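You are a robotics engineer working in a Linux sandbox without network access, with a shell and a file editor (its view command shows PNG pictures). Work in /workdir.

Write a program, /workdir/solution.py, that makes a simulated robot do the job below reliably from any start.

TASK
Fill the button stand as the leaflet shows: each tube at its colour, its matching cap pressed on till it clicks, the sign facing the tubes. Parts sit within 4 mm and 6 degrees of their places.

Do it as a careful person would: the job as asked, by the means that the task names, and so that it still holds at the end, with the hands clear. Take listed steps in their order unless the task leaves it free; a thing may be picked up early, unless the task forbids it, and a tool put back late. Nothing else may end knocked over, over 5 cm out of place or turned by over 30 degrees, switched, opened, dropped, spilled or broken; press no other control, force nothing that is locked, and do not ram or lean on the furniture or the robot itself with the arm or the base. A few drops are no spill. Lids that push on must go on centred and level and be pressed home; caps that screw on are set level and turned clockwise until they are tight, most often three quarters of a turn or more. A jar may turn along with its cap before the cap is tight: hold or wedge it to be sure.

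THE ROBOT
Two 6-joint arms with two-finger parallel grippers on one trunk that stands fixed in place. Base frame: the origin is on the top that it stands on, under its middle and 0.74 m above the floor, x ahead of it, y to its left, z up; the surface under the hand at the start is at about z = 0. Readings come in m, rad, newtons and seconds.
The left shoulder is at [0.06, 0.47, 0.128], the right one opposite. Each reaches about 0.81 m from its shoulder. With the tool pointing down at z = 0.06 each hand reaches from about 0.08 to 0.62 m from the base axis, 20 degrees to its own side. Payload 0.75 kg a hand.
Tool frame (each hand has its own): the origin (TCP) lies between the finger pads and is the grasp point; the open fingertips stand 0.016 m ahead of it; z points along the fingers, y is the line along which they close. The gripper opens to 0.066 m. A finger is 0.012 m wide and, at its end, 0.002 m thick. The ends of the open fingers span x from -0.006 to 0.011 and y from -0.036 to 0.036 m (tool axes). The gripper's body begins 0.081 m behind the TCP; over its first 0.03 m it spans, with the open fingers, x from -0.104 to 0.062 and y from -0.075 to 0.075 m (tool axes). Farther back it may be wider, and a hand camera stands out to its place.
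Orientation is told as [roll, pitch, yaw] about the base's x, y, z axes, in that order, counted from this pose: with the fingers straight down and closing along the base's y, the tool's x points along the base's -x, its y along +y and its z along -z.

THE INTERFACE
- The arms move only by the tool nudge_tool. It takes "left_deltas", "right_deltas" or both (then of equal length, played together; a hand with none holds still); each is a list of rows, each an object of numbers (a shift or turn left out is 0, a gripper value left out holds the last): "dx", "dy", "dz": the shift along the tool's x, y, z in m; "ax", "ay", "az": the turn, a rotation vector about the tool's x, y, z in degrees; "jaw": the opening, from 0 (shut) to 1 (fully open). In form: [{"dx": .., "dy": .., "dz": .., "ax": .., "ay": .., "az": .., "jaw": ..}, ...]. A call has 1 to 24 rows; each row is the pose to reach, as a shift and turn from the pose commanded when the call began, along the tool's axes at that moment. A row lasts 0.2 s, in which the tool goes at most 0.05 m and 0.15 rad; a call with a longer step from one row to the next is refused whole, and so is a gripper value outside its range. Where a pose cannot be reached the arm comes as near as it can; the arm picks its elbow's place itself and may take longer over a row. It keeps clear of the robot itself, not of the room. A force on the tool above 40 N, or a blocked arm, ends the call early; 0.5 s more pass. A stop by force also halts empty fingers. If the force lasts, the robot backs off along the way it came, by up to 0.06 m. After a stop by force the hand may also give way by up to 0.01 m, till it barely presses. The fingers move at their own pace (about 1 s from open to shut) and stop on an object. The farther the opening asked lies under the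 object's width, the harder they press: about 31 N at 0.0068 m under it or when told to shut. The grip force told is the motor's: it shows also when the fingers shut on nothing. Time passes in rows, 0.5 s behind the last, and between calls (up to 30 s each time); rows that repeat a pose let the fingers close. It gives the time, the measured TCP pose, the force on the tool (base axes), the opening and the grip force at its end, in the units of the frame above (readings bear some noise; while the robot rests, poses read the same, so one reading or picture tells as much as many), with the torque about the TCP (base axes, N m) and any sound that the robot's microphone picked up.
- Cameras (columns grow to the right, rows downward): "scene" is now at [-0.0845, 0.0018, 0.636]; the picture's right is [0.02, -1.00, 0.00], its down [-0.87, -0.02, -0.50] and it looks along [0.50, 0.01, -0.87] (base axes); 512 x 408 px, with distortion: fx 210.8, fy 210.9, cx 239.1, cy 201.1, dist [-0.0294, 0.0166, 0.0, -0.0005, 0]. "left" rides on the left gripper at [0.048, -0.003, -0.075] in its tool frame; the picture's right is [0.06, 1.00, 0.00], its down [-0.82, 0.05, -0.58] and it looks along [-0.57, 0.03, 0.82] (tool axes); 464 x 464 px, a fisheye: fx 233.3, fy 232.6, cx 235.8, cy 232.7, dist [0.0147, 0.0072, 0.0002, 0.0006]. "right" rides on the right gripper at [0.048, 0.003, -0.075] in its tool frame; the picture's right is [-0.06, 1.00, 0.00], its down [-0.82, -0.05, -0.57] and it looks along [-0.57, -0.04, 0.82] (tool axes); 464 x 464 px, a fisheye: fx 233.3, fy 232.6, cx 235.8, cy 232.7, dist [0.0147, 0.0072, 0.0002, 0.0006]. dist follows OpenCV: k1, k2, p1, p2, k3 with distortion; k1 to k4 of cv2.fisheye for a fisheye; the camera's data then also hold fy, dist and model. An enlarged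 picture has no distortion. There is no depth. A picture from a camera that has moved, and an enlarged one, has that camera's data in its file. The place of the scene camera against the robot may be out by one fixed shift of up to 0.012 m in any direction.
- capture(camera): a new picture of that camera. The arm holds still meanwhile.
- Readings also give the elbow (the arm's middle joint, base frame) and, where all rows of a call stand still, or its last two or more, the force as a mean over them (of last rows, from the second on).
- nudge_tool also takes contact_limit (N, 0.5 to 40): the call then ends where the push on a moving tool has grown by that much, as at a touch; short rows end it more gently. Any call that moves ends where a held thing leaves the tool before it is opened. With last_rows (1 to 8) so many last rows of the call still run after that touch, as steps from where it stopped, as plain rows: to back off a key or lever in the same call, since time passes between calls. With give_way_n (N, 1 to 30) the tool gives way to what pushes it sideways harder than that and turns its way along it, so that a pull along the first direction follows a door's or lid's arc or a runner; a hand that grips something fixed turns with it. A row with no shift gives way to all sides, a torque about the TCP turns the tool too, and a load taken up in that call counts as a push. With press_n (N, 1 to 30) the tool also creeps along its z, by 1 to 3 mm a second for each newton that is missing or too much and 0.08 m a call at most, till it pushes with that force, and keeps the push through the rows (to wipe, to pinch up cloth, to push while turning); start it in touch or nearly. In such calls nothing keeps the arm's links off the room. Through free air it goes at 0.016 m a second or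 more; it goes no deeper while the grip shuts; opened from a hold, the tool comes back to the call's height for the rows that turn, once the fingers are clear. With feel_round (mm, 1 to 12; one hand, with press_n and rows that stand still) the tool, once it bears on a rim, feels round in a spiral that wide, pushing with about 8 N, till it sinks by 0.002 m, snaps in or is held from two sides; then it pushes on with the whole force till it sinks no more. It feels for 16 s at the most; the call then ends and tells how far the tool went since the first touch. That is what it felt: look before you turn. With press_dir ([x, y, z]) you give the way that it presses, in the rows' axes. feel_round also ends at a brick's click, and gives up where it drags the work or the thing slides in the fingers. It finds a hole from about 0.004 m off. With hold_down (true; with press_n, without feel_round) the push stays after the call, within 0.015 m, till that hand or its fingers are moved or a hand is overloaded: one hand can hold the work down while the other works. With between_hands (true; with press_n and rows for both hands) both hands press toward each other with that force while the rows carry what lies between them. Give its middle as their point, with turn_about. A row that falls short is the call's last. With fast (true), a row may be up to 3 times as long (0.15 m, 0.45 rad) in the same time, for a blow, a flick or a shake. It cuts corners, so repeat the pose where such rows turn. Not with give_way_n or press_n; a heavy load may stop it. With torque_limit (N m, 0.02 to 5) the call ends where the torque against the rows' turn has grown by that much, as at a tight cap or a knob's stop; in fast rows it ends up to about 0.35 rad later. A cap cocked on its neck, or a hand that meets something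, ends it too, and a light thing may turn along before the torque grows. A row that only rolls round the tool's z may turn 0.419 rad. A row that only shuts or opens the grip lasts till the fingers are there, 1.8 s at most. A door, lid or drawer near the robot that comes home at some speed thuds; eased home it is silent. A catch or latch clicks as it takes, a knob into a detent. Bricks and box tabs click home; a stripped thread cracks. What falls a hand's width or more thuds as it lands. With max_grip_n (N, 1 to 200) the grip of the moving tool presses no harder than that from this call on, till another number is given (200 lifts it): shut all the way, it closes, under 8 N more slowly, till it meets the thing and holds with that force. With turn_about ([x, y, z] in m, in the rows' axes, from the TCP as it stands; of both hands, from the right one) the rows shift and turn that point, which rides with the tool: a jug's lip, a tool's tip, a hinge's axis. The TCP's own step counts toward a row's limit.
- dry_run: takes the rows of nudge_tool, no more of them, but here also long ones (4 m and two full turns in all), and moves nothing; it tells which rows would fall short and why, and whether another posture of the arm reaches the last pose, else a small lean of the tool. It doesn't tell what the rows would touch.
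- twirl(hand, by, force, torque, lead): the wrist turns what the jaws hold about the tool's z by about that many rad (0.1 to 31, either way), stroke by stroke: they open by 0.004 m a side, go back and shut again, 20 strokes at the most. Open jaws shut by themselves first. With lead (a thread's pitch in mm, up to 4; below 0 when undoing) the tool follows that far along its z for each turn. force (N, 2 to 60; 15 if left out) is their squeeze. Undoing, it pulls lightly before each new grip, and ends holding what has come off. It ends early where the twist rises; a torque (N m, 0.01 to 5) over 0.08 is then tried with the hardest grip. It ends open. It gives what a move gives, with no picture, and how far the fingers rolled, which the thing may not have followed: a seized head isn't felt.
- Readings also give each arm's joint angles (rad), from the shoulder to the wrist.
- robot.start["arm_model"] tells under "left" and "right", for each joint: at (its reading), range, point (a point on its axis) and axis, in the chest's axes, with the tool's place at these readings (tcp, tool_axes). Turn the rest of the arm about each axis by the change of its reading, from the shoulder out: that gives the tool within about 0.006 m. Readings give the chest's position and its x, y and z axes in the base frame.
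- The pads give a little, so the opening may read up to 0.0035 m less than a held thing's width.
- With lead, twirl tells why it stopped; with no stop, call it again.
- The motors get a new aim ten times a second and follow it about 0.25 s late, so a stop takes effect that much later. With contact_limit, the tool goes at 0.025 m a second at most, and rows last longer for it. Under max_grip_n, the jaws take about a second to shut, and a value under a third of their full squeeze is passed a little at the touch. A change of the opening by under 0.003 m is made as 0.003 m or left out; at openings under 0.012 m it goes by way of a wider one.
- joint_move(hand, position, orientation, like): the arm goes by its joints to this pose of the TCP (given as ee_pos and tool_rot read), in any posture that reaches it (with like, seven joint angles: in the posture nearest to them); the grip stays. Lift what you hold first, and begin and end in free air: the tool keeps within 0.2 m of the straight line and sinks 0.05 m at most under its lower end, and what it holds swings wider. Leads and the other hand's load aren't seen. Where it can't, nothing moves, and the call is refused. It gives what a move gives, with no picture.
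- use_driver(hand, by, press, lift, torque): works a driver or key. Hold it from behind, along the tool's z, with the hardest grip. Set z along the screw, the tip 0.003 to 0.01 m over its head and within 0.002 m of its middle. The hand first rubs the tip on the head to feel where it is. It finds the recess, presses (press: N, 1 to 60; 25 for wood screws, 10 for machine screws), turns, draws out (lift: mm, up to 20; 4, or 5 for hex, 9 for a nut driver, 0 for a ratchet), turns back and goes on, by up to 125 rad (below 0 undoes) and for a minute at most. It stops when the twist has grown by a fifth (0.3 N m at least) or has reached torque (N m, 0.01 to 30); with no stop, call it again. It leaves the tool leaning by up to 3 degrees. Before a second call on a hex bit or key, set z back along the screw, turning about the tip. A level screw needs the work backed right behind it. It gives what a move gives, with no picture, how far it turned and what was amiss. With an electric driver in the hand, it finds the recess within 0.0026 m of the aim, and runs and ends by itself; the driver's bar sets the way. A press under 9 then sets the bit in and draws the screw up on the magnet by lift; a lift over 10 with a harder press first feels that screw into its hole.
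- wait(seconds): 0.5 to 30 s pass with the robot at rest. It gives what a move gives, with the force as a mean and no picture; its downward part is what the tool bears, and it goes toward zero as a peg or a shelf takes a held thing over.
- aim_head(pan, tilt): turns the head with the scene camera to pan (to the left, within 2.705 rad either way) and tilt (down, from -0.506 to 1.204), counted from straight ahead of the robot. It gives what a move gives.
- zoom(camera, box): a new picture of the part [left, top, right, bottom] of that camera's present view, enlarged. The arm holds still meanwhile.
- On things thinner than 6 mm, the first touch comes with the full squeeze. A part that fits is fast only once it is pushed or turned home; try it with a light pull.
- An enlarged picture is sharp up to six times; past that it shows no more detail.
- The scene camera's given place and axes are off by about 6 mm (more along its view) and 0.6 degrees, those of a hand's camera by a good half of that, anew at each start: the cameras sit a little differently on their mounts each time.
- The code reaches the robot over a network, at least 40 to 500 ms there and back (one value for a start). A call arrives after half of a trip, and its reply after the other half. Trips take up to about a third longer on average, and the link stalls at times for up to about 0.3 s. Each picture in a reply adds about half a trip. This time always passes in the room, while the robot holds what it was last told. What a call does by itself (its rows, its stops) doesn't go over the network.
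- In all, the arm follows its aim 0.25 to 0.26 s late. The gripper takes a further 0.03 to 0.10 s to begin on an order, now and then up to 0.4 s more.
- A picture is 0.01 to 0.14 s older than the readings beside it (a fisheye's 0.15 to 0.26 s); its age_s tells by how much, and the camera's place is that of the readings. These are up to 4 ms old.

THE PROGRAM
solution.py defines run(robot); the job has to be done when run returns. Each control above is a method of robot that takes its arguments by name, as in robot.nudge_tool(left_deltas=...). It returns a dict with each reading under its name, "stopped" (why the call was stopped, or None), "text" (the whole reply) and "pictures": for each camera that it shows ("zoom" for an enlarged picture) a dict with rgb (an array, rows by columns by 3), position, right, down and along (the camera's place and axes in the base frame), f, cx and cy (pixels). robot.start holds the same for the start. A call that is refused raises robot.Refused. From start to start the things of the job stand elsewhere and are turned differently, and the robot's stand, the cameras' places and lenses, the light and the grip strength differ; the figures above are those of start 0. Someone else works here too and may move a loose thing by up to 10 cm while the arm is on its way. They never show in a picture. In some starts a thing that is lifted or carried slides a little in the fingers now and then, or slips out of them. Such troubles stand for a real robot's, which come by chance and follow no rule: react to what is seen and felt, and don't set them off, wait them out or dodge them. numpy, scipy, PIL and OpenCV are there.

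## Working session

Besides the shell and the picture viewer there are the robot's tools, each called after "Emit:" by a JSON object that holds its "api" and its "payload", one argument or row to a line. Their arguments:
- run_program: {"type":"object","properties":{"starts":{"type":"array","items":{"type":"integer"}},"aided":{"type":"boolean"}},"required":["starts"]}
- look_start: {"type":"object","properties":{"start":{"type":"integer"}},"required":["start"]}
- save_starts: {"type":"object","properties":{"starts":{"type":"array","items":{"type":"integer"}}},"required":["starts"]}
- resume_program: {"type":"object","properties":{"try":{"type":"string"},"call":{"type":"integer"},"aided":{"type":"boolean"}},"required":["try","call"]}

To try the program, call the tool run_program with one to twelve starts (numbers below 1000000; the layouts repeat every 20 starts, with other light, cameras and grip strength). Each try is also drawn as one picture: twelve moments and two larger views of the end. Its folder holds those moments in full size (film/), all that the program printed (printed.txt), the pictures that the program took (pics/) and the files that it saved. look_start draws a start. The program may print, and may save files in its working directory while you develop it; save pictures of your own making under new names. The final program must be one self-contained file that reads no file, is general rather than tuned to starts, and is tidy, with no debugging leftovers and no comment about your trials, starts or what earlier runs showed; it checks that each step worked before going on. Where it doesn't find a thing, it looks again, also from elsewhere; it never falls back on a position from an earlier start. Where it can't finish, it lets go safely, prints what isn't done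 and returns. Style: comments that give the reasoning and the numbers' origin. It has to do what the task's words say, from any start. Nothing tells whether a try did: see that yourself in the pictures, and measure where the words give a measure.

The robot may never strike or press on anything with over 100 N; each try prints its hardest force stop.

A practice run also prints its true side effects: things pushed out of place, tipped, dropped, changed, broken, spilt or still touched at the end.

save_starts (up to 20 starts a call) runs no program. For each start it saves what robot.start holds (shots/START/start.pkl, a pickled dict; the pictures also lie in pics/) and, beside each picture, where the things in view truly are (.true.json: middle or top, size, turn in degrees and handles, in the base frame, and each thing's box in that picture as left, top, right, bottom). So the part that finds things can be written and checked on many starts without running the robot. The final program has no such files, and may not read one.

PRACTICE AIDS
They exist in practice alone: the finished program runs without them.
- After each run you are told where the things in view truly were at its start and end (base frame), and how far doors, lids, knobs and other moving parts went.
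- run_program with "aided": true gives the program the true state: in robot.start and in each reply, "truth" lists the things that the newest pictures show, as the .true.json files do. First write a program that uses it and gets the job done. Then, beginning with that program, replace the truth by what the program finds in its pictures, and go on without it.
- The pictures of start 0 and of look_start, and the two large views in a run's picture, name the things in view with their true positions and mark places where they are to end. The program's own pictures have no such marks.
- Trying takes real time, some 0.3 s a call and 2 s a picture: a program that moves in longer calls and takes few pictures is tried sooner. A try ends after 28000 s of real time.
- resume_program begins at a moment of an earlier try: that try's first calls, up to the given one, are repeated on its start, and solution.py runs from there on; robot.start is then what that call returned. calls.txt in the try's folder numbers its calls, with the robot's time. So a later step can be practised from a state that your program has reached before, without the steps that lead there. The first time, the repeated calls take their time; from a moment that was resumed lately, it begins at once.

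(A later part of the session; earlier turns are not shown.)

```bash
cd /workdir; cat src/p4_arm.py src/p5_plan.py
```

```text
# ---------------------------------------------------------------- the arms

# Link lengths, the upper arm's offset angle and the joints' ranges, from robot.start["arm_model"]. The wrist is
# kept bent one way only, clear of the straight pose in which its two roll joints line up.
UPPER, FORE, HAND, BEND = 0.306, 0.300, 0.1997, 0.1974
LOWEST = np.array([-2.9, -1.7, 0.1, -2.9, 0.15, -2.95])
HIGHEST = np.array([2.9, 1.17, 3.0, 2.9, 2.12, 2.95])
REACH = 0.594  # from shoulder to wrist, a little short of the straight arm
FLANGE = turn(Y, np.pi / 2)
OPEN = 0.066


class Setback(Exception):
    """A step didn't work; the job looks at the table again and goes on from what it finds."""


def forward(shoulder, q):
    """The tool's pose at the joint angles q, and each joint's place and axis."""
    R = turn(Z, q[0])
    elbow = shoulder + UPPER * R @ turn(Y, q[1] + BEND) @ Z
    joints = [(shoulder, Z), (shoulder, R @ Y), (elbow, R @ Y)]
    R = R @ turn(Y, q[1] + q[2] - np.pi / 2)
    wrist = elbow + FORE * R @ X
    for axis, angle in zip((X, Y, X), q[3:]):
        joints.append((wrist, R @ axis))
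        R = R @ turn(axis, angle)
    return pose(wrist + HAND * R @ X, R @ FLANGE), joints


def wrist_of(T):
    return T[..., :3, 3] - HAND * T[..., :3, 2]


def backward(shoulder, T):
    """The joint angles for the tool's pose, with the elbow up."""
    w = wrist_of(T) - shoulder
    d = np.clip(length(w), 0.05, UPPER + FORE - 1e-5)
    rise = np.arctan2(w[..., 2], length(w[..., :2]))
    lift = np.pi / 2 - rise - np.arccos((UPPER**2 + d * d - FORE**2) / (2 * UPPER * d)) - BEND
    slope = np.arccos((FORE**2 + d * d - UPPER**2) / (2 * FORE * d)) - rise
    M = turn(Y, -slope) @ turn(Z, -bearing(w)) @ T[..., :3, :3] @ FLANGE.T
    return np.stack([bearing(w), lift, slope + np.pi / 2 - lift, np.arctan2(M[..., 1, 0], -M[..., 2, 0]),
                     np.arccos(np.clip(M[..., 0, 0], -1, 1)), np.arctan2(M[..., 0, 1], M[..., 0, 2])], -1)


def finger_edges(eye=None):
    """The outline of the fully open fingertips as the hand's camera sees it, in the tool frame."""
    edges, looks = Edges(), (-LUMA, label_set(BLACK), ~label_set(BLACK, BOARD))
    for side in (-1, 1):
        near, far = np.array([0.0093, 0.0336 * side, 0.016]), np.array([-0.0011, 0.0336 * side, 0.016])
        edges.line(near, far, Z, 0.001, *looks)
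        edges.line(far, far + [-0.0043, 0, -0.025], -X, 0.001, *looks)
        edges.line(near, near + [0.0043, 0.0135 * side, -0.025], X, 0.001, *looks)
    return edges


class Link:
    """The robot's controls, and the newest readings of any reply."""

    def __init__(self, robot):
        self.robot, self.state, self.clicks = robot, dict(robot.start), 0

    def call(self, name, **arguments):
        try:
            reply = getattr(self.robot, name)(**arguments)
        except self.robot.Refused as why:
            raise Setback(f"{name} was refused: {why}") from None
        self.state.update(reply)
        self.clicks += "snap" in reply["text"]
        return reply

    def capture(self, camera):
        return Picture(self.call("capture", camera=camera)["pictures"][camera])

    def zoom(self, camera, whole, points):
        """An enlarged picture of that part of the picture whole in which the points lie."""
        uv = np.clip(whole.project(points), 0, whole.size - 1)
        centre, half = (uv.max(0) + uv.min(0)) / 2, np.maximum(np.ptp(uv, axis=0) / 2, whole.size / 12)
        box = np.r_[np.maximum(centre - half, 0), np.minimum(centre + half, whole.size - 1)]
        pic = Picture(self.call("zoom", camera=camera, box=box.astype(int).tolist())["pictures"]["zoom"], whole.white)
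        pic.T = whole.T
        return pic


class Arm:
    """One arm, with a running estimate of where its hand truly is.

    The readings are out by millimetres and degrees. A Kalman filter explains that by six joint offsets, a shift of
    the whole arm against the scene camera's frame, and a small rest that holds only near where it was seen.
    """

    LOCAL = doubts([1.5] * 3, [0.4] * 3)

    def __init__(self, link, name):
        self.link, self.name = link, name
        start = link.robot.start
        self.shoulder = np.add(start["chest position"], start["arm_model"][name]["point"][1])
        self.bias = np.zeros(14)
        self.cov = np.diag(np.r_[np.array([0.015] * 3 + [0.04] * 3 + [0.008] * 2) ** 2, np.diag(self.LOCAL)])
        self.view = Picture(start["pictures"][name])  # the camera's newest whole picture
        self.mount = inv(self.reading) @ self.view.T
        self.calibrated = False
        self.mishaps = []  # tool poses at which a step failed: another try had better differ
        self.load = self.held = None  # the thing in the fingers, and its pose in the tool frame

    def value(self, key):
        return np.array(self.link.state[f"{self.name}_{key}"])

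    @property
    def reading(self):
        return pose(self.value("ee_pos"), Rotation.from_euler("xyz", self.value("tool_rot")).as_matrix() @ DOWN)

    @property
    def tool(self):
        return self.true(self.reading)

    def true(self, reading):
        q = backward(self.shoulder, reading)
        bend = inv(forward(self.shoulder, q)[0]) @ forward(self.shoulder, q + self.bias[:6])[0]
        return pose([*self.bias[6:8], 0]) @ reading @ bend @ twist(self.bias[8:])

    def to_read(self, T):
        """The reading at which the hand is truly at T, or as near as it gets without locking the elbow."""
        reading = T
        for _ in range(3):
            reading = reading @ inv(self.true(reading)) @ T
            w = wrist_of(reading) - self.shoulder
            reading = pose(unit(w) * min(0, REACH + 0.005 - length(w))) @ reading
        return reading

    def slack(self, T):
        """How far within its reach the arm has the poses T, in metres; 0.1 rad of a joint counts as 0.01 m."""
        shoulder = self.shoulder + [*self.bias[6:8], 0]
        q = backward(shoulder, T)
        return np.minimum(REACH - length(wrist_of(T) - shoulder), 0.1 * np.minimum(q - LOWEST, HIGHEST - q).min(-1))

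    # ------------------------------------------------ seeing

    def look(self):
        self.view = self.link.capture(self.name)
        self.view.T = self.tool @ self.mount
        return self.view

    def zoom(self, points):
        self.view.T = self.tool @ self.mount  # an idle arm creeps a little while the other one works
        return self.link.zoom(self.name, self.view, points)

    def find_fingers(self, pic):
        """Corrects the camera's place on the hand by where it sees the open fingertips."""
        points, _, outward = finger_edges().arrays()[:3]

        def place(x):
            return inv(self.mount) @ twist(x)

        def merit(x):
            return sum(pic.score(place(x), points + 0.002 * side * outward, {BLACK: -0.3 * side}) for side in (-1, 1))

        cov = doubts([3] * 3, [0.3] * 3)
        fit = Fit([(pic, finger_edges, place)], cov, search(merit, cov), (4, 3, 2))
        if fit.share > 0.7:
            self.mount = inv(twist(fit.x)) @ self.mount
            pic.T = self.tool @ self.mount
        return fit.share > 0.7

    def find_itself(self, pic, stand, needed=True):
        """Corrects the estimate of the hand's pose by where its camera sees the stand."""
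        T, joints = forward(self.shoulder, backward(self.shoulder, self.reading) + self.bias[:6])
        R, seen = T[:3, :3], inv(self.tool) @ stand.T
        by_joint = np.array([np.r_[np.cross(axis, T[:3, 3] - point) @ R, axis @ R] for point, axis in joints]).T
        H = np.hstack([by_joint, np.vstack([R.T[:, :2], np.zeros((3, 2))]), np.eye(6)])

        def place(x):
            return inv(twist(x) @ self.mount) @ seen

        for leeway in (0, 3):  # the second time, allowing that the stand has been nudged
            cov = self.cov.copy()
            cov[8:, 8:] += leeway**2 * self.LOCAL
            doubt = H @ cov @ H.T
            fit = best_fit([(pic, stand.edges, place)], doubt, lambda x: stand.merit(pic, place(x)), 0.7)
            if fit.hits >= stand.least_hits and fit.share > 0.3:
                gain = cov @ H.T @ inv(doubt)
                self.bias, self.cov = self.bias + gain @ fit.x, cov - gain @ (doubt - fit.cov) @ gain.T
                pic.T = self.tool @ self.mount
                return True
        if needed:
            raise Setback(f"the {self.name} hand doesn't see the stand where it was")
        return False

    def square_load(self):
        """The jaws centre what they close on, and turn it into the plane of the pads."""
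        grip = self.load.GRIP * Z
        axes = self.held[:3, :3]
        fixed = 1 if isinstance(self.load, Sign) else 2  # the sign's normal, or a round part's axis
        axis = axes[:, fixed]
        goal = unit(axis * ([0, 1, 0] if fixed == 1 else [1, 0, 1]))
        self.held = pose(apply(self.held, grip) * [1, 0, 1], turn(np.cross(axis, goal), 1.0) @ axes) @ pose(-grip)

    # ------------------------------------------------ moving

    def send(self, readings, jaw=None, **options):
        """Runs rows through the readings. They count from where the hand stands, not from its last command,
        so every move also makes good what the soft joints fell short by before."""
        first = base = self.reading
        for k in range(0, len(readings), 24):
            rows = []
            for T in readings[k:k + 24]:
                v = untwist(inv(base) @ T) * np.repeat([1, 180 / np.pi], 3)
                rows.append(dict(zip(("dx", "dy", "dz", "ax", "ay", "az"), v.tolist())))
                if jaw is not None:
                    rows[-1]["jaw"] = float(np.clip(jaw / OPEN, 0, 1))
            reply, base = self.link.call("nudge_tool", **{f"{self.name}_deltas": rows}, **options), T
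            if reply["stopped"]:
                break
        way = untwist(inv(first) @ self.reading)
        keep = np.exp(-(length(way[:3]) + 0.2 * length(way[3:])) / 0.15)
        fade = np.r_[np.ones(8), np.full(6, keep)]
        self.bias, self.cov = self.bias * fade, self.cov * np.outer(fade, fade)
        self.cov[8:, 8:] += (1 - keep**2) * self.LOCAL
        if self.load is not None and self.value("opening") < self.load.least_opening:
            lost, self.load = self.load, None
            raise Setback(f"the {lost.name} left the fingers")
        if reply["stopped"] and "contact_limit" not in options:
            raise Setback(f"the {self.name} arm was stopped: {reply['stopped']}")
        return reply

    def move(self, *poses, step=0.025, **options):
        """Goes through the true poses on straight lines, by at most step (m) a row, easing in and out."""
        knots = [self.reading] + [self.to_read(T) for T in poses]
        ways = [untwist(inv(A) @ B) for A, B in zip(knots, knots[1:])]
        marks = np.cumsum([0] + [max(length(w[:3]) / step, length(w[3:]) / min(0.12, 6 * step), 1e-6) for w in ways])
        n = int(np.ceil(marks[-1])) + (2 if marks[-1] > 2 else 0)
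        pace = np.minimum(1, (0.5 + np.minimum(np.arange(n), np.arange(n)[::-1])) / 1.5)
        readings = []
        for s in np.cumsum(pace) / pace.sum() * marks[-1]:
            k = min(np.searchsorted(marks, s), len(ways)) - 1
            readings.append(knots[k] @ twist(ways[k] * (s - marks[k]) / (marks[k + 1] - marks[k])))
        return self.send(readings, **options)

    def jaws(self, width):
        return self.send([self.reading], width)

    def rise(self, height):
        """Goes straight up. The joints' friction turns round on the way, so a first move may fall well short."""
        goal = raised(self.tool, height)
        for _ in range(3):
            self.move(goal, step=0.008)
            if (goal - self.tool)[2, 3] < 0.004:
                break

    def settle(self, T, point, tolerance):
        """Brings the point of the tool frame to where the pose T has it, within the tolerance seen from above.

        Friction leaves each joint short on the side it came from. So the hand always ends by the same small loop,
        from above and from one side; the lag is then the same each time, and the next loop makes it good.
        """
        side = np.cross(Z, unit((T[:3, 3] - self.shoulder) * [1, 1, 0]))
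        for _ in range(4):
            self.move(pose(0.012 * Z + 0.008 * side) @ T, raised(T, 0.010), T, step=0.005)
            if length((apply(self.tool, point) - apply(T, point))[:2]) < tolerance:
                break

    def lower(self, depth, force, step=0.003, short=np.inf):
        """Goes straight down by depth, or till it bears on something with that force.

        Joint friction can also end such a move, so it goes on for as long as the hand still sinks. It also goes on
        where it has fallen short by more than short.
        """
        goal = self.tool[2, 3] - depth
        for _ in range(5):
            before = self.tool
            reply = self.move(raised(before, goal - before[2, 3]), step=step, contact_limit=force)
            if before[2, 3] - self.tool[2, 3] < 0.0015 or not (reply["stopped"] or self.tool[2, 3] - goal > short):
                break

# ---------------------------------------------------------------- choosing grips and ways

TABLE = Solid(pose(-0.1 * Z), (2, 2), 0.1)
MAST = [Solid(pose(), (0.055, 0.055), 0.04, True), Solid(pose(-0.01 * X), (0.04, 0.04), 0.7, True)]
# The gripper's body as the robot's data give it, its camera, and the wrist behind it.
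BODY = np.concatenate([box_skin([-0.104, -0.075, -0.111], [0.062, 0.075, -0.081], 0.03),
                       box_skin([0.035, -0.02, -0.09], [0.064, 0.02, -0.062], 0.02),
                       box_skin([-0.06, -0.05, -0.23], [0.045, 0.05, -0.14], 0.05)])


def finger_skin(opening):
    """Points on the fingers: wedges that grow by 0.54 mm in thickness and 0.34 mm in width per mm from the tip."""
    return np.array([[PAD[0] + x * (0.006 + 0.17 * back), side * (opening / 2 + y * min(0.002 + 0.54 * back, 0.042)),
                      0.016 - back]
                     for back in (0, 0.01, 0.02, 0.032, 0.045, 0.06, 0.078)
                     for x in (-1, 0, 1) for y in (0, 1) for side in (-1, 1)])


def hand_skin(opening):
    return np.concatenate([finger_skin(opening), BODY])


def hand_solids(T):
    """The fingers, the gripper's body and the wrist of a hand at the tool pose T."""
    return [Solid(T @ pose([x, 0, z]), half, height) for x, z, half, height in (
        (0.004, -0.02, (0.012, 0.035), 0.036), (0.004, -0.081, (0.019, 0.06), 0.061), (0.05, -0.09, (0.015, 0.02), 0.028),
        (-0.021, -0.111, (0.083, 0.075), 0.03), (-0.008, -0.26, (0.053, 0.05), 0.15))]


def clearance(T, skin, solids):
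    """The least distance from the points of the skin, in each of the frames T, to the solids (0.1 m at most)."""
    points, least = apply(T, skin), np.full(len(T), 0.1)
    size = length(skin).max()
    for solid in solids:
        near = solid.distance(T[:, :3, 3]) < size + 0.05
        if near.any():
            least[near] = np.minimum(least[near], solid.distance(points[near]).min(-1))
    return least


def strain(margin, ample):
    """A cost that is zero for an ample margin, one for none, and infinite below that."""
    return np.where(margin < 0, np.inf, np.maximum(0, 1 - margin / ample) ** 2)


def table_costs(tools):
    """The hand works with its jaws level, and its body over the table."""
    lowest = (tools[..., 2, :3] @ BODY.T).min(-1) + tools[..., 2, 3]
    return np.where(np.abs(tools[..., 2, 1]) < 0.13, strain(lowest - 0.005, 0.025), np.inf)


def stance_costs(arm, tools, rise, opening, solids, give):
    """How ill the arm can stand at each of the tool poses, and rise straight up from there by that much."""
    costs = table_costs(tools) + strain(np.minimum(arm.slack(tools), arm.slack(raised(tools, rise))) + give, 0.05)
    able = np.isfinite(costs)
    if able.any():
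        skin, T = hand_skin(opening), tools[able]
        gap = np.min([clearance(raised(T, h), skin, solids) for h in (0, rise / 2, rise)], 0)
        roll = backward(arm.shoulder, T)[:, [3, 5]]
        costs[able] += 2 * strain(gap - 0.003 + give, 0.015) + 0.03 * np.sum(roll**2, 1)
        for M in arm.mishaps:
            apart = length((T - M)[:, :2, 3]) / 0.03 + np.linalg.norm((T - M)[:, :3, :3], axis=(1, 2)) / 0.5
            costs[able] += np.exp(-apart**2)
    return costs


def best_stances(arm, thing, T, grips, rise, opening, solids, give=0):
    """For each grip, the cost and the tool pose of the best turn in which the arm has the thing at T."""
    tools = T @ thing.turns @ inv(grips)[:, None]
    costs = stance_costs(arm, tools.reshape(-1, 4, 4), rise, opening, solids, give).reshape(tools.shape[:2])
    return costs.min(1), tools[np.arange(len(grips)), costs.argmin(1)]


def chart(arm, T):
    """A tool pose as the wrist's bearing, distance and height from the shoulder, and the tool's heading and tilt.

    Straight lines in these terms stay within reach, and keep a held thing upright.
    """
    w, heading = wrist_of(T) - arm.shoulder, bearing(T[:3, 1]) - np.pi / 2
    return np.array([bearing(w), length(w[:2]), w[2], wrap(heading - bearing(w)),
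                     np.arctan2(T[:3, 2] @ radial(heading), -T[2, 2])])


def unchart(arm, c):
    R = attitude(c[:, 0] + c[:, 3], c[:, 4])
    return pose(arm.shoulder + c[:, 1:2] * radial(c[:, 0]) + c[:, 2:3] * Z + HAND * R[..., 2], R)


def find_way(arm, goal, skin, solids, margin=0.025):
    """Tool poses that lead to the goal: the shortest of many ways over two corners that keeps the margin.

    Toward its ends, which may lie closer to things than that, the margin tapers off.
    """
    ends, scale = np.array([chart(arm, arm.tool), chart(arm, goal)]), np.array([0.45, 1, 1, 0.1, 0.2])
    rng = np.random.default_rng(0)
    n = 400
    detours = rng.uniform([-0.35, -0.2, 0, -1.2, -0.3], [0.35, 0.08, 0.22, 1.2, 0.1], (n, 2, 5))
    detours *= rng.random((n, 2, 5)) < [0.35, 0.55, 0.9, 0.15, 0.1]
    detours[:n // 8, :, [0, 3, 4]] = detours[0] = 0
    corners = np.concatenate([np.tile(ends[:1], (n, 1, 1)), ends + detours, np.tile(ends[1:], (n, 1, 1))], 1)
    legs = length(np.diff(corners, axis=1) * scale) + 1e-6
    end_tools = unchart(arm, ends)
    end_gaps, end_slack = clearance(end_tools, skin, solids) - 0.003, min(0, arm.slack(end_tools).min() - 0.001)
    best, best_spare = None, -0.012
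    for k in np.argsort(legs.sum(1)):
        marks = np.r_[0, np.cumsum(legs[k])]
        s = np.linspace(0, marks[-1], int(marks[-1] / 0.015) + 2)
        tools = unchart(arm, np.stack([np.interp(s, marks, c) for c in corners[k].T], 1))
        if arm.slack(tools).min() < end_slack:
            continue
        need = np.minimum(margin, np.minimum(end_gaps[0] + 0.15 * s, end_gaps[1] + 0.15 * s[::-1]))
        spare = (clearance(tools, skin, solids) - need).min()
        if spare > best_spare:
            best, best_spare = [*tools[1:-1], goal], spare
        if spare >= 0:
            break
    if best is None:
        raise Setback(f"the {arm.name} arm has no free way")
    return best
```

```bash
cd /workdir; cat src/p6_table.py
```

```text
# ---------------------------------------------------------------- what lies where

WORK_LOW, WORK_HIGH = np.array([-0.05, -0.55]), np.array([0.72, 0.55])  # the part of the table that is searched


def refine(pic, merit, T, cov):
    """The merit of the best pose near T, and that pose; cov holds in a level frame."""
    about = upright(T, T[2, 3])

    def merits(x):
        return merit(pic, inv(pic.T) @ nudged(T, x, about))

    x = search(merits, cov, 5, 150)
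    return merits(x[None])[0], nudged(T, x, about)


def best_match(pic, merit, mask, seen_at, frames, cov, allowed=None, tries=300):
    """Tries a thing in each of the frames at pixels of the mask, taken to lie seen_at over the table."""
    uv = np.argwhere(mask)[:, ::-1]
    places = pic.on_plane(np.random.default_rng(0).permutation(uv)[:10 * tries], seen_at) * [1, 1, 0]
    places = places[np.all((places[:, :2] > WORK_LOW) & (places[:, :2] < WORK_HIGH), 1)]
    if allowed is not None:
        places = places[allowed(places)]
    if not len(places):
        return -np.inf, None
    T = (pose(places[:tries])[:, None] @ frames).reshape(-1, 4, 4)
    return best_of(refine(pic, merit, T[k], cov) for k in np.argsort(-merit(pic, inv(pic.T) @ T))[:4])


def best_of(finds):
    return max(finds, key=lambda find: find[0])


class Table:
    """The things of the job and the obstacles, as the pictures last showed them."""

    def __init__(self, link):
        self.link, self.stand, self.leaflet, self.sign = link, Stand(), Leaflet(), Sign()
        self.tubes, self.caps = [Tube(c) for c in range(4)], [Cap(c) for c in range(4)]
        self.parts = [*self.tubes, *self.caps, self.sign]  # in the leaflet's order
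        self.holder, self.correction, self.whole = [], None, None

    def solids(self, *without):
        things = [thing for thing in (self.stand, self.leaflet, *self.parts) if thing not in without]
        return MAST + self.holder + [solid for thing in things if thing.T is not None for solid in thing.solids()]

    def place(self, part):
        """The pose in which the part is to end."""
        stand = self.stand
        if part is self.sign:
            return stand.T @ pose(stand.SLOT - part.SEAT * Z)
        foot = stand.hole(part.colour) - stand.HOLE_DEPTH * Z
        return stand.T @ pose(foot + (Tube.HEIGHT - Cap.SEAT) * Z if isinstance(part, Cap) else foot)

    def is_near_place(self, part):
        return length((part.T - self.place(part))[:3, 3]) < 0.012

    def survey(self, in_hand):
        """Finds everything with the scene camera. A part that doesn't show is left without a pose."""
        self.whole = whole = self.link.capture("scene")
        if self.correction is None:
            self.find_stand(whole)
        whole.T = self.correction @ whole.T
        self.follow_stand(whole)
        foot = (whole.pale[:-3] > 1.1) & (whole.pale[:-3] > whole.pale[3:] + 0.12)
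        merit, T = best_match(whole, self.leaflet.merit, foot, 0, turns_at(0, np.radians(np.arange(-130, -45, 3))),
                              doubts([25, 6, 0], [0, 0, 2]), lambda places: np.abs(places[:, 1]) < 0.4)
        if merit > self.leaflet.least_merit:
            self.leaflet.T = T
        pictures = [self.link.zoom("scene", whole, box_skin([0.05, y, 0], [0.58, y + 0.5, 0.05], 1))
                    for y in (-0.04, -0.46)]
        for part in self.parts:
            if part in in_hand:
                part.T = None
            elif not part.done:
                self.spot(part, pictures)
        sign = self.sign
        if sign.T is not None and not sign.done:
            self.orient_sign(self.link.zoom("scene", whole, apply(sign.T, sign.SURROUND)))

    def rough_stand(self, whole):
        """The stand's rough pose, from a search of the whole table, and an enlarged picture of it."""
        stand = self.stand
        _, T = best_match(whole, stand.merit, whole.labels == WOOD, stand.HEIGHT, turns_at(stand.HEIGHT, around(48)),
                          doubts([6, 6, 0], [0, 0, 3]))
        if T is None:
            raise Setback("the stand doesn't show")
        return T, self.link.zoom("scene", whole, apply(T, stand.SURROUND))

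    def find_stand(self, whole):
        """The stand lies level and its size is known, so the first sight of it also corrects the camera's pose."""
        stand = self.stand
        T, close = self.rough_stand(whole)
        _, T = refine(close, stand.merit, T, doubts([3, 3, 8], [0, 0, 1.5]))
        marks = close.label_at(close.project(apply(T, stand.MARKS))).tolist()
        if sorted(marks) != [RED, YELLOW, GREEN, BLUE]:
            raise Setback("the stand's colour marks don't show")
        stand.colours = marks
        seen = stand.align([close], T, doubts([5, 5, 8], [0.6, 0.6, 2]))
        if seen is None:
            raise Setback("the stand doesn't show")
        stand.T = upright(seen, stand.HEIGHT)
        self.correction = stand.T @ inv(seen)

    def follow_stand(self, whole):
        """Looks for the stand where it was, else anywhere; what is in it has moved along."""
        stand, cov = self.stand, doubts([4, 4, 0.5], [0, 0, 2])
        seen = stand.align([self.link.zoom("scene", whole, apply(stand.T, stand.SURROUND))], stand.T, cov)
        if seen is None:
            T, close = self.rough_stand(whole)
            seen = stand.align([close], T, cov)
        if seen is None:
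            raise Setback("the stand doesn't show")
        T = upright(seen, stand.HEIGHT)
        for part in self.parts:
            if part.done:
                part.T = T @ inv(stand.T) @ part.T
        stand.T = T

    def on_stand(self, places):
        return np.all(np.abs(apply(inv(self.stand.T), places)[..., :2]) < self.stand.HALF + 0.005, -1)

    def under_leaflet(self, places):
        if self.leaflet.T is None:
            return np.zeros(len(places), bool)
        x, y, _ = apply(inv(self.leaflet.T), places).T
        return (np.abs(x) < self.leaflet.HALF + 0.03) & (y > -0.01)

    def on_table(self, places):
        return ~self.on_stand(places) & ~self.under_leaflet(places)

    def spot(self, part, pictures):
        """Seeks a part in the pictures: in its place, else on the table or on the stand."""
        cov = doubts([3, 3, 3], [1, 3, 0]) if part is self.sign else doubts([3, 3, 0], [0, 0, 0])
        merit, T = best_of(refine(pic, part.far_merit, self.place(part), cov) for pic in pictures)
        if merit < part.least_merit or length((T - self.place(part))[:2, 3]) > 0.008:
            merit, T = best_of((self.spot_sign if part is self.sign else self.spot_round)(part, pic) for pic in pictures)
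            if part is not self.sign and merit < part.sure_merit:
                merit, T = best_of([(merit, T), *(find for pic in pictures for find in self.spot_fallen(part, pic))])
        part.T = T if merit >= part.least_merit else None

    def spot_sign(self, sign, pic):
        return best_of(best_match(pic, sign.far_merit, np.isin(pic.labels, face), 0.095, turns_at(sign.IN_HOLDER, around(36)),
                                  doubts([10, 10, 0], [0, 0, 6]), self.on_table) for face in ([BOARD], [SHADE, HOLLOW]))

    def spot_round(self, part, pic):
        return best_of(best_match(pic, part.far_merit, pic.labels == part.colour, level + part.TOP, pose(level * Z)[None],
                                  doubts([3, 3, 0], [0, 0, 0]), allowed)
                       for level, allowed in ((0, self.on_table), (self.stand.HEIGHT, self.on_stand)))

    def spot_fallen(self, part, pic):
        """The best find for each way and level that the part may have fallen to, clear of the other things."""
        solids = self.solids(part)
        for level, allowed in ((0, self.on_table), (self.stand.HEIGHT, self.on_stand)):
            def free(places):
                return allowed(places) & np.all([solid.distance(places + (level + 0.015) * Z) > 0.007 for solid in solids], 0)

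            for rest in part.rests[1:]:
                cov = part.doubt(rest[0], 3, 1)
                merit, T = best_match(pic, part.merit, part.clues(pic), level + 0.018, raised(rest, level), cov, free, 1000)
                yield merit, T
                if T is not None and tumbles(T) == 1:
                    yield refine(pic, part.merit, nudged(T, np.r_[0, 0, 0, np.pi * Z], pose(part.middle(T))), cov)

    def orient_sign(self, pic):
        sign = self.sign
        seen = sign.align([pic], sign.T, doubts([6, 10, 3], [1, 0.5, 4]))
        if self.is_near_place(sign):
            sign.T = sign.T if seen is None else seen
        else:
            sign.T = upright(sign.T if seen is None else seen, sign.IN_HOLDER)
            self.holder = [Solid(upright(sign.T, 0), (0.08, 0.03), 0.03)]
```

```bash
cd /workdir; sed -n 1,420p src/p7_job.py
```

```text
# ---------------------------------------------------------------- the job

class Job:
    def __init__(self, robot):
        self.link = Link(robot)
        self.arms = [Arm(self.link, "left"), Arm(self.link, "right")]
        self.table = Table(self.link)

    def run(self):
        table = self.table
        self.attempt("head", self.link.call, "aim_head", pan=0, tilt=1.0)
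        for part in table.parts:
            if not isinstance(part, Cap) or table.tubes[part.colour].done:
                self.finish(part)
        for arm in self.arms:
            self.attempt(arm.name + " arm", self.park, arm)
        left = [part.name for part in table.parts if not part.done]
        print("Not done: " + ", ".join(left) if left else "All tubes, caps and the sign are in place.")

    def attempt(self, subject, step, *arguments, **named):
        try:
            step(*arguments, **named)
        except Setback as why:
            print(f"{subject}: {why}")
            for arm in self.arms:
                arm.mishaps.append(arm.tool)

    def finish(self, part):
        """Works on the part till it is done. One that won't go in is set down again, so that the hands are free."""
        for _ in range(7):
            self.attempt(part.name, self.work_on, part)
            if part.done:
                return
        for arm in self.arms * 3:
            if arm.load is not None:
                self.attempt(part.name, self.set_down, arm, arm.load)

    def work_on(self, part):
        """Goes on with the part from wherever it is now: on the table, in a hand, or in its place but not home."""
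        self.survey()
        arm = next((arm for arm in self.arms if arm.load is part), None)
        if arm is None:
            if part.T is None:
                self.seek(part)
            if isinstance(part, Sign) and self.table.is_near_place(part):
                self.post_watcher(self.arms[0])
                if self.check_sign(self.arms[1]):
                    return
            arm, tool = self.choose_grip(part)
            held, in_place = self.approach(arm, part, tool), self.table.is_near_place(part)
            if in_place and isinstance(part, RoundPart) and part.clicked and self.check(arm, part, part.T):
                return
            self.grasp(arm, part, held)
            if in_place and isinstance(part, Cap):
                return self.press_home(arm, part)
            arm.rise(part.RISE)
        self.deliver(arm, part)

    def survey(self):
        for arm in self.arms:
            self.park(arm)
        self.table.survey([arm.load for arm in self.arms])
        if not all(arm.calibrated for arm in self.arms):
            self.calibrate(next(arm for arm in self.arms if not arm.calibrated))
            self.survey()

    def seek(self, part):
        """Looks for a part that the scene camera doesn't show, with the hands' cameras from several places."""
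        for x, y in ((0.3, 0.22), (0.3, -0.22), (0.45, 0.1), (0.45, -0.1), (0.15, 0.15), (0.15, -0.15), (0.35, 0.42), (0.35, -0.42)):
            arm = self.arms[y < 0]
            self.park(self.other(arm))
            try:
                self.table.spot(part, [self.vantage(arm, np.array([x, y, 0]), 0, 0.3)])
            except Setback:
                continue
            if part.T is not None:
                return self.park(arm)
        raise Setback("no camera shows it")

    def other(self, arm):
        return self.arms[1 - self.arms.index(arm)]

    # ------------------------------------------------ getting about

    def travel(self, arm, goal, jaw=None):
        skin = hand_skin(max(arm.value("opening"), jaw or 0))
        if arm.load is not None:
            skin = np.concatenate([skin, apply(arm.held, arm.load.skin())])
        solids = [TABLE, *self.table.solids(arm.load), *hand_solids(self.other(arm).tool)]
        if clearance(arm.tool[None], skin, solids)[0] < 0.003:
            arm.rise(0.045)
        arm.move(*find_way(arm, goal, skin, solids), jaw=jaw)

    def park(self, arm, heading=0, tilt=0):
        """Puts the hand high in front of its shoulder, out of the scene camera's way."""
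        if arm.load is not None:
            tilt = chart(arm, arm.tool)[4]
        goal = unchart(arm, np.array([[-0.13 * np.sign(arm.shoulder[1]), 0.22, 0.34, heading, tilt]]))[0]
        if length((arm.tool - goal)[:3, 3]) > 0.04:
            self.travel(arm, goal, OPEN if arm.load is None else None)

    def vantage(self, arm, point, swing, tilt, jaw=None):
        """Brings the hand to where its camera looks down on the point from about 0.25 m."""
        way = bearing(point - arm.shoulder)
        tools = np.array([pose(point * [1, 1, 0] - back * radial(way) + height * Z, attitude(way + swing, tilt))
                          for back in np.arange(0.03, 0.25, 0.03) for height in (0.2, 0.24)])
        able = (arm.slack(tools) > 0.015) & (clearance(tools, hand_skin(OPEN), self.table.solids()) > 0.035)
        if not able.any():
            raise Setback(f"the {arm.name} hand has nowhere to look from")
        self.travel(arm, tools[able.argmax()], jaw)
        return arm.look()

    def calibrate(self, arm):
        """Finds the camera's place on the hand, then the arm's errors from sights of the stand in several poses."""
        stand, fingers_found = self.table.stand, False
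        for swing, tilt in ((0, 0.1), (0.7, 0.3), (-0.6, 0.2)):
            pic = self.vantage(arm, stand.T[:3, 3], swing, tilt, OPEN)
            fingers_found = fingers_found or arm.find_fingers(pic)
            if fingers_found or swing < 0:
                arm.find_itself(pic, stand)
        arm.calibrated = True

    # ------------------------------------------------ taking things

    def placings(self, arm, part, grips, give=0):
        """For each grip, the cost and the tool pose of putting the part in its place with this arm."""
        table = self.table
        solids = table.solids(part, table.tubes[part.colour]) if isinstance(part, Cap) else table.solids(part)
        return best_stances(arm, part, table.place(part), grips, part.ENTRY, part.WIDTH + 0.01, solids, give)

    def takeovers(self, taker, sign, holds):
        """For each way that one hand may hold the sign, the cost and the grip by which the other best takes over."""
        grips, costs = sign.grips()
        costs = costs + self.placings(taker, sign, grips)[0]
        best = np.argsort(costs)[:40]
        tools, skin = inv(grips[best]), hand_skin(sign.WIDTH + sign.GAPE)
        gaps = np.array([np.min([clearance(raised(tools, h), skin, hand_solids(inv(held))) for h in (-sign.RISE, 0, sign.RISE)], 0)
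                         for held in holds])
        total = costs[best] + 2 * strain(gaps - 0.012, 0.035)
        return total.min(1), grips[best][total.argmin(1)]

    def choose_grip(self, part):
        """The arm and tool pose to take the part with: one that can also put it in, or else pass it on."""
        grips, costs = part.grips()
        options = []
        for arm in self.arms:
            picks, tools = best_stances(arm, part, part.T, grips, part.RISE, part.WIDTH + part.GAPE, self.table.solids(part))
            able = np.isfinite(picks)
            if able.any():
                passing = 1.2 + self.takeovers(self.other(arm), part, grips[able])[0] if isinstance(part, Sign) else 5
                total = (costs + picks)[able] + np.minimum(self.placings(arm, part, grips[able])[0], passing)
                options.append((total.min(), arm, tools[able][total.argmin()]))
        cost, arm, tool = min(options, key=lambda option: option[0], default=(np.inf, None, None))
        if not np.isfinite(cost):
            raise Setback("neither hand can get at it")
        return arm, tool

    def approach(self, arm, part, tool):
        """Brings the open hand over the tool pose, and gives the part's pose in that frame: the grip to be taken."""
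        self.travel(arm, raised(tool, part.RISE), part.WIDTH + part.GAPE)
        return inv(tool) @ part.T

    def grasp(self, arm, part, held):
        """Takes that grip on the part, as the hand's own camera now shows it."""
        expected, cov = part.T, doubts([6, 6, 2.5], [0.5, 0.5, part.TURN_DOUBT])
        for _ in range(4):
            seen = part.align([arm.look()], expected, cov)
            if seen is None and isinstance(part, Sign):  # edge on over its wooden holder it may not stand out
                seen = part.align([self.link.zoom("scene", self.table.whole, apply(expected, part.SURROUND))], expected, cov)
            if seen is None or length((seen - expected)[:3, 3]) > 0.025:
                raise Setback("it isn't where it was")
            part.T, tool = seen, seen @ inv(held)
            if length((arm.tool - tool)[:2, 3]) < 0.0015:
                break
            arm.settle(raised(tool, part.RISE), PAD, 0.001)
        arm.lower(arm.tool[2, 3] - tool[2, 3], 6, 0.005, 0.003)
        # The fingers close only on what is between them: it may have been moved at the last moment.
        if isinstance(part, RoundPart):
            seen = part.align([arm.look()], part.T, doubts([2.5, 2.5, 2], [0.5, 0.5, 0]))
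        if seen is None or np.any(np.abs(apply(inv(arm.tool) @ seen @ inv(held), PAD) - PAD) > 0.006):
            arm.rise(part.RISE)
            raise Setback("it isn't between the fingers")
        arm.held = inv(arm.tool) @ seen
        arm.jaws(0)
        if not part.least_opening < arm.value("opening") < part.WIDTH + 0.003:
            self.let_go(arm, part)
            raise Setback("the fingers didn't close on it")
        arm.load, part.T = part, None
        arm.square_load()

    def see_load(self, arm, pictures, sideways=1):
        """Measures how the load sits in the fingers. It can slide and pivot only in the plane of the pads;
        sideways (mm) is the doubt across them."""
        part = arm.load
        pivots = np.outer(np.radians([-8, -5, -2.5, 2.5, 5, 8]) * part.SWAY, np.eye(6)[4])
        for leeway in (1, 3):
            cov = doubts([2.5 * leeway, sideways, 3 * leeway], part.SWAY * np.array([0.5, leeway, 0.5]))
            seen = part.align(pictures, arm.tool @ arm.held, cov, arm.tool @ pose(PAD), pivots)
            if seen is not None:
                arm.held = inv(arm.tool) @ seen
                return
        print(f"{part.name}: not seen in the fingers")

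    def let_go(self, arm, part):
        """Opens a little, so as to clear the neighbours, and rises."""
        if arm.load is part and self.other(arm).load is not part:
            part.T = arm.tool @ arm.held
        arm.load = None
        arm.jaws(min(OPEN, max(part.WIDTH, arm.value("opening")) + (0.02 if isinstance(part, Sign) else 0.011)))
        arm.rise(part.RISE)

    # ------------------------------------------------ putting things in

    def deliver(self, arm, part):
        costs, tools = self.placings(arm, part, arm.held[None], 0.005)
        if isinstance(part, Sign):
            takeover, grip = self.takeovers(self.other(arm), part, arm.held[None])
            if costs[0] > 1.2 + takeover[0]:
                arm = self.hand_over(arm, part, grip[0])
            return self.put_sign(arm, part, self.table.place(part))
        if not np.isfinite(costs[0]):
            return self.set_down(arm, part, self.other(arm))
        self.travel(arm, raised(tools[0], part.ENTRY))
        (self.put_tube if isinstance(part, Tube) else self.put_cap)(arm, part, tools[0] @ arm.held)

    def sight(self, arm, needed=True):
        """Measures where the load is against the stand.

        For a tube or a cap the hand's own picture tells that. The sign hides its slot from there, so it is watched
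        by the scene camera and the free hand, which look across each other.
        """
        if isinstance(arm.load, Sign):
            arm.find_itself(arm.look(), self.table.stand, needed=False)
            self.see_load(arm, self.outside_views(arm, arm.tool @ arm.held), 3)
            return arm.square_load()
        pic = arm.look()
        arm.find_itself(pic, self.table.stand, needed)
        self.see_load(arm, [pic])
        return pic

    def outside_views(self, arm, T):
        points = apply(T, Sign.SURROUND)
        return [self.link.zoom("scene", self.table.whole, points), self.other(arm).zoom(points)]

    def hover(self, arm, T, point=np.zeros(3), tolerance=0.0009):
        """Brings the load to the pose T, till the camera shows its point right over where that belongs."""
        for _ in range(4):
            arm.settle(T @ inv(arm.held), apply(arm.held, point), 0.0007)
            self.sight(arm, needed=False)
            if length((apply(arm.tool @ arm.held, point) - apply(T, point))[:2]) < tolerance:
                break

    def height_over(self, arm, T, point=np.zeros(3)):
        return (apply(arm.tool @ arm.held, point) - apply(T, point))[2]

    def put_tube(self, arm, tube, place):
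        for _ in range(3):
            self.sight(arm)
            self.hover(arm, raised(place, tube.SEAT + 0.01))
            arm.lower(self.height_over(arm, place) + 0.012, 8)
            if self.height_over(arm, place) < 0.008:
                self.let_go(arm, tube)
                if not self.check(arm, tube, place):
                    raise Setback("it isn't seen in its hole")
                return
            print(f"{tube.name}: it met the hole's rim")
            arm.rise(0.03)
        raise Setback("it doesn't go into its hole")

    def check(self, arm, part, near):
        """A part counts as done once the hand, which has let go of it, sees its top where that belongs.

        A tube that is all the way down its hole stands flat on the bottom, within the 2 mm of play that it has.
        """
        pic, place, stand = arm.look(), self.table.place(part), self.table.stand
        arm.find_itself(pic, stand, needed=False)
        seen = part.align([pic], upright(near, place[2, 3]), doubts([2.5, 2.5, 2.5], [0.5, 0.5, 0]))
        if seen is not None:
            off = apply(seen, part.pivot) - apply(place, part.pivot)
            print(f"{part.name} is off by", np.round(off * 1000, 1))
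            part.T, part.done = seen, length(off[:2]) < 0.006 and abs(off[2]) < 0.005
        if part.done:
            stand.filled[part.colour] = apply(inv(stand.T) @ place, part.pivot)[2]
        return part.done

    def put_cap(self, arm, cap, place):
        tube = self.table.tubes[cap.colour]
        for _ in range(3):
            seen = tube.align([self.sight(arm)], self.table.place(tube), doubts([2, 2, 0.7], [1, 1, 0]))
            if seen is None:
                raise Setback("its tube doesn't show")
            aim = pose([*apply(seen, tube.HEIGHT * Z)[:2], place[2, 3]], place[:3, :3])
            self.hover(arm, raised(aim, cap.SEAT + 0.009))
            clicks = self.link.clicks
            arm.lower(self.height_over(arm, aim) + 0.012, 4)
            cap.clicked = self.link.clicks > clicks
            if cap.clicked or self.height_over(arm, aim) < 0.007:
                return self.press_home(arm, cap)
            print(f"{cap.name}: it met the tube's rim")
            arm.rise(cap.ENTRY - self.height_over(arm, aim))
        raise Setback("it doesn't go onto its tube")

    def press_home(self, arm, cap):
        """Presses the cap down, harder each time, till it clicks. A stop on force also takes the push off again."""
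        clicks = self.link.clicks
        for force in (8, 12, 16):
            if not cap.clicked:
                arm.lower(0.06, force)
                cap.clicked = self.link.clicks > clicks
        self.let_go(arm, cap)
        if not cap.clicked:
            raise Setback("it didn't click")
        if not self.check(arm, cap, cap.T):
            raise Setback("it isn't seen on its tube")

    def set_down(self, arm, part, taker=None):
        """Stands the part on a free spot of the table; with a taker, on one from which that arm can put it in."""
        solids, (grips, grip_costs) = self.table.solids(part), part.grips()
        spots = pose([[x, y, 0] for x in np.arange(0.12, 0.45, 0.03) for y in np.arange(-0.3, 0.31, 0.03)])
        farthest = np.max([length(spots[:, :2, 3] - a.shoulder[:2]) for a in (arm, taker or arm)], 0)
        room = np.minimum(clearance(spots, part.skin(), solids), 0.06) + 0.2 * np.minimum(0, 0.52 - farthest)
        onward = grip_costs + self.placings(taker, part, grips)[0] if taker else 0
        options = []
        for k in np.argsort(-room)[:12]:
            spot = spots[k] @ upright(pose(axes=(arm.tool @ arm.held)[:3, :3]), 0)
            costs, tools = best_stances(arm, part, spot, arm.held[None], part.RISE, part.WIDTH + 0.01, solids)
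            if taker:
                costs += np.min(best_stances(taker, part, spot, grips, part.RISE, part.WIDTH + part.GAPE, solids)[0] + onward)
            options.append((costs[0] + 3 * strain(room[k] - 0.01, 0.05), tools[0]))
        cost, tool = min(options, key=lambda option: option[0])
        if not np.isfinite(cost):
            raise Setback("there is no spot to set it down")
        spot = tool @ arm.held
        self.travel(arm, raised(tool, part.RISE))
        self.see_load(arm, [arm.look()])
        arm.settle(raised(spot, 0.02) @ inv(arm.held), PAD, 0.003)
        arm.lower(0.04, 4)
        self.let_go(arm, part)

    # ------------------------------------------------ the sign

    def hand_over(self, giver, sign, grip):
        """The sign can't stand on the table, so it goes from hand to hand in the air. Gives the arm that has it."""
        taker, solids = self.other(giver), self.table.solids(sign)
        spots = (pose([[x, y, z] for x in (0.22, 0.3, 0.38) for y in (-0.12, 0, 0.12) for z in (0.05, 0.14)])[:, None]
                 @ turns_at(0, around(16))).reshape(-1, 4, 4)
        costs = strain(clearance(spots, sign.skin(), solids) - 0.02, 0.03)
        for arm, held in ((giver, giver.held), (taker, grip)):
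            costs += stance_costs(arm, spots @ inv(held), sign.RISE, sign.WIDTH + sign.GAPE, solids, -0.01)
        if not np.isfinite(costs.min()):
            raise Setback("the hands have nowhere to meet")
        spot = spots[costs.argmin()]
        self.travel(giver, spot @ inv(giver.held))
        self.see_load(giver, [self.link.zoom("scene", self.table.whole, apply(spot, sign.SURROUND))], 3)
        giver.square_load()
        giver.move(spot @ inv(giver.held), step=0.005)
        sign.T = giver.tool @ giver.held
        self.grasp(taker, sign, self.approach(taker, sign, sign.T @ inv(grip)))
        self.let_go(giver, sign)
        self.park(giver)
        return taker

    def post_watcher(self, arm):
        """Turns the parked hand toward the stand, and finds just where its camera is."""
        stand = self.table.stand
        self.park(arm, wrap(bearing(stand.T[:3, 3] - arm.shoulder - 0.22 * X) + 0.13 * np.sign(arm.shoulder[1])), 0.7)
        arm.look()
        arm.find_itself(arm.zoom(apply(stand.T, stand.SURROUND)), stand)

    def put_sign(self, arm, sign, place):
        """The slot leaves under a millimetre all round. So one corner goes in first, well inside the slot's end,
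        and slides to that end; the slot's walls then guide the rest of the edge as the board sinks."""
        self.post_watcher(self.other(arm))
        self.travel(arm, raised(place, sign.ENTRY) @ inv(arm.held))
        mouth, side = raised(place, sign.SEAT), -1 if wrist_of(inv(arm.held))[0] > 0 else 1

        def tipped(degrees, inward, height):
            corner = side * sign.HALF * X
            return mouth @ pose(corner + [-side * inward, 0, height], turn(Y, side * np.radians(degrees))) @ pose(-corner)

        for _ in range(12):
            self.sight(arm)
            low, high = sorted(self.height_over(arm, mouth, end * sign.HALF * X) for end in (-1, 1))
            print(f"corners {low:.4f} {high:.4f}", np.round(untwist(inv(mouth) @ arm.tool @ arm.held) * np.repeat([1e3, 57.3], 3), 1))
            if low > -0.007:
                side = -side  # a miss turns the board in the pads; the other corner then turns the hand back
                self.hover(arm, tipped(9, 0.018, 0.005), side * sign.HALF * X, 0.001)
                # The corner weaves across the slot as it comes down. Friction takes some 5 mm off each way.
                arm.move(*[pose(0.001 * (across * mouth[:3, 1] - down * Z)) @ arm.tool for across, down in (
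                    (0, 9), (6, 12), (-6, 15), (7, 18), (-5, 21), (0, 22))], step=0.002)
            elif high > -0.005:
                # At 5 degrees the second corner is 12 mm higher, and the board still fits in with 1 mm to spare.
                self.guide(arm, (tipped(5, 0, -0.008), -3 * side), (tipped(5, 0, -sign.SEAT), -6 * side))
            elif high > -0.018:
                self.guide(arm, (place, 0))
            else:
                return self.release_sign(arm, sign, place)
        raise Setback("it doesn't go into its slot")

    def guide(self, arm, *steps):
        """Moves the sign through poses within its own plane: across that, the slot knows better than the cameras.

        It hangs in the pads as on a stiff hinge. With each pose comes a further turn of the hand about the pads
        (degrees), which keeps the lower edge pressed toward one end.
        """
        now, hinge = arm.tool @ arm.held, apply(inv(arm.held), PAD)
        arm.move(*[now @ twist(untwist(inv(now) @ T) * [1, 0, 1, 0, 1, 0]) @ pose(hinge, turn(Y, np.radians(push)))
                   @ pose(-hinge) @ inv(arm.held) for T, push in steps], step=0.002)

    def release_sign(self, arm, sign, place):
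        """Lets the sign drop the last bit. Pressed down or sideways, it would spring over and lean on the slot's wall."""
        for _ in range(2):
            arm.move(raised(place, 0.002) @ inv(arm.held), step=0.002, contact_limit=5)
        self.let_go(arm, sign)
        self.park(arm)
        if not self.check_sign(arm):
            raise Setback("it isn't seen down in its slot")
```

```bash
cd /workdir; sed -n '421,$p' src/p7_job.py; cat dev/topple.py
```

```text
    def check_sign(self, arm):
        """Both its lower corners have to be down; a corner that has missed the slot stands 26 mm higher."""
        sign = self.table.sign
        place = self.table.place(sign)
        seen = sign.align(self.outside_views(arm, place), place, doubts([2, 2, 2], [2, 2, 1]))
        print("end", seen is not None and np.round(untwist(inv(place) @ seen) * np.repeat([1e3, 57.3], 3), 1))
        sign.done = seen is not None and apply(inv(place) @ seen, [sign.HALF * X, -sign.HALF * X])[:, 2].max() < 0.007
        return sign.done


def run(robot):
    Job(robot).run()


# ======== development fixture: lays parts down / turns them over, and takes pictures of them
def _tip(self,part,grip_tilt,end_tilt,rng,height):
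    g0=part.grips
    part.grips=lambda:(np.array([pinch(part.GRIP*Z,0,np.radians(grip_tilt),part.DEPTH)]),np.zeros(1))
    arm=self.arms[isinstance(part,Cap)]
    try:
        c,tools=best_stances(arm,part,part.T,part.grips()[0],part.RISE,part.WIDTH+part.GAPE,self.table.solids(part)+[pose and Solid(pose(-0.11*Z),(2,2),0.1)])
        if not np.isfinite(c[0]): raise Setback('no stance')
    finally: del part.grips
    held=self.approach(arm,part,tools[0]); self.grasp(arm,part,held); arm.rise(0.08)
    solids=self.table.solids(part)
    P=np.array([[x,y*(1 if arm.name=='left' else -1),0] for x in np.arange(.2,.46,.02) for y in np.arange(-.05,.36,.02)])
    room=np.min([s.distance(P+.015*Z) for s in solids],0)
    for k in np.argsort(-np.minimum(room,.11)+rng.random(len(P))*.02):
        w=bearing(P[k]-arm.shoulder)+rng.uniform(-.5,.5)*(end_tilt<60)
        A=pose(P[k]+.17*Z,attitude(w,.2)); B=pose(P[k]+height*Z,attitude(w,np.radians(end_tilt)))
        if arm.slack(A)>.01 and length(wrist_of(B)-arm.shoulder)>.22 and clearance(B[None],hand_skin(.04),solids)[0]>.012: break
    self.travel(arm,A); arm.move(raised(B,.17-height),B); arm.load=None; arm.jaws(OPEN); arm.move(raised(B,.17-height),A)
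    self.park(arm)
def _truth(self,part):
    r=self.link.call('capture',camera='scene'); n=part.name.replace(' ',' button ')
    return next((t for t in r['truth'] if t['name']==n),None)
def _views(self,part,rng):
    t=_truth(self,part); print('fell',part.name,t and (t['centre'],t['yaw'],t['tilt']))
    if t is None: return
    p=np.array(t['centre']); part.T=pose(p*[1,1,0]); part.done=True; part.RADIUS,part.HEIGHT=(.047 if isinstance(part,Tube) else .022),.04
    self.link.zoom('scene',self.table.whole,box_skin(p-.07,p+.07,1))
    arm=self.arms[int(p[1]<0)]
    for h,tilt in ((.14,.15),(.07,.6),(.07,-.5)):
        for _ in range(30):
            A=pose(p+h*Z,attitude(bearing(p-arm.shoulder)+rng.uniform(-2,2),tilt))
            if arm.slack(A)>.01 and clearance(A[None],hand_skin(OPEN),self.table.solids(part)+[TABLE])[0]>.02:
                try: self.travel(arm,A,.054); arm.look(); break
                except Setback: pass
    self.park(arm)
def _topple(self):
    rng=np.random.default_rng(int(abs(self.link.state['left_ee_pos'][0])*1e5))
    self.link.call("aim_head",pan=0,tilt=1.0); self.survey(); T=self.table
    for part,a,b,h in [(T.tubes[c],5,50,.075) for c in range(4)]+[(T.caps[c],*x) for c,x in zip(rng.permutation(4),((-35,92,.075),(-35,92,.075),(-35,52,.04),(-35,52,.04)))]:
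        try:
            self.survey(); _tip(self,part,a,b,rng,h); _views(self,part,rng)
        except Setback as why: print(part.name,why)
    self.survey()
Job.run=_topple
```

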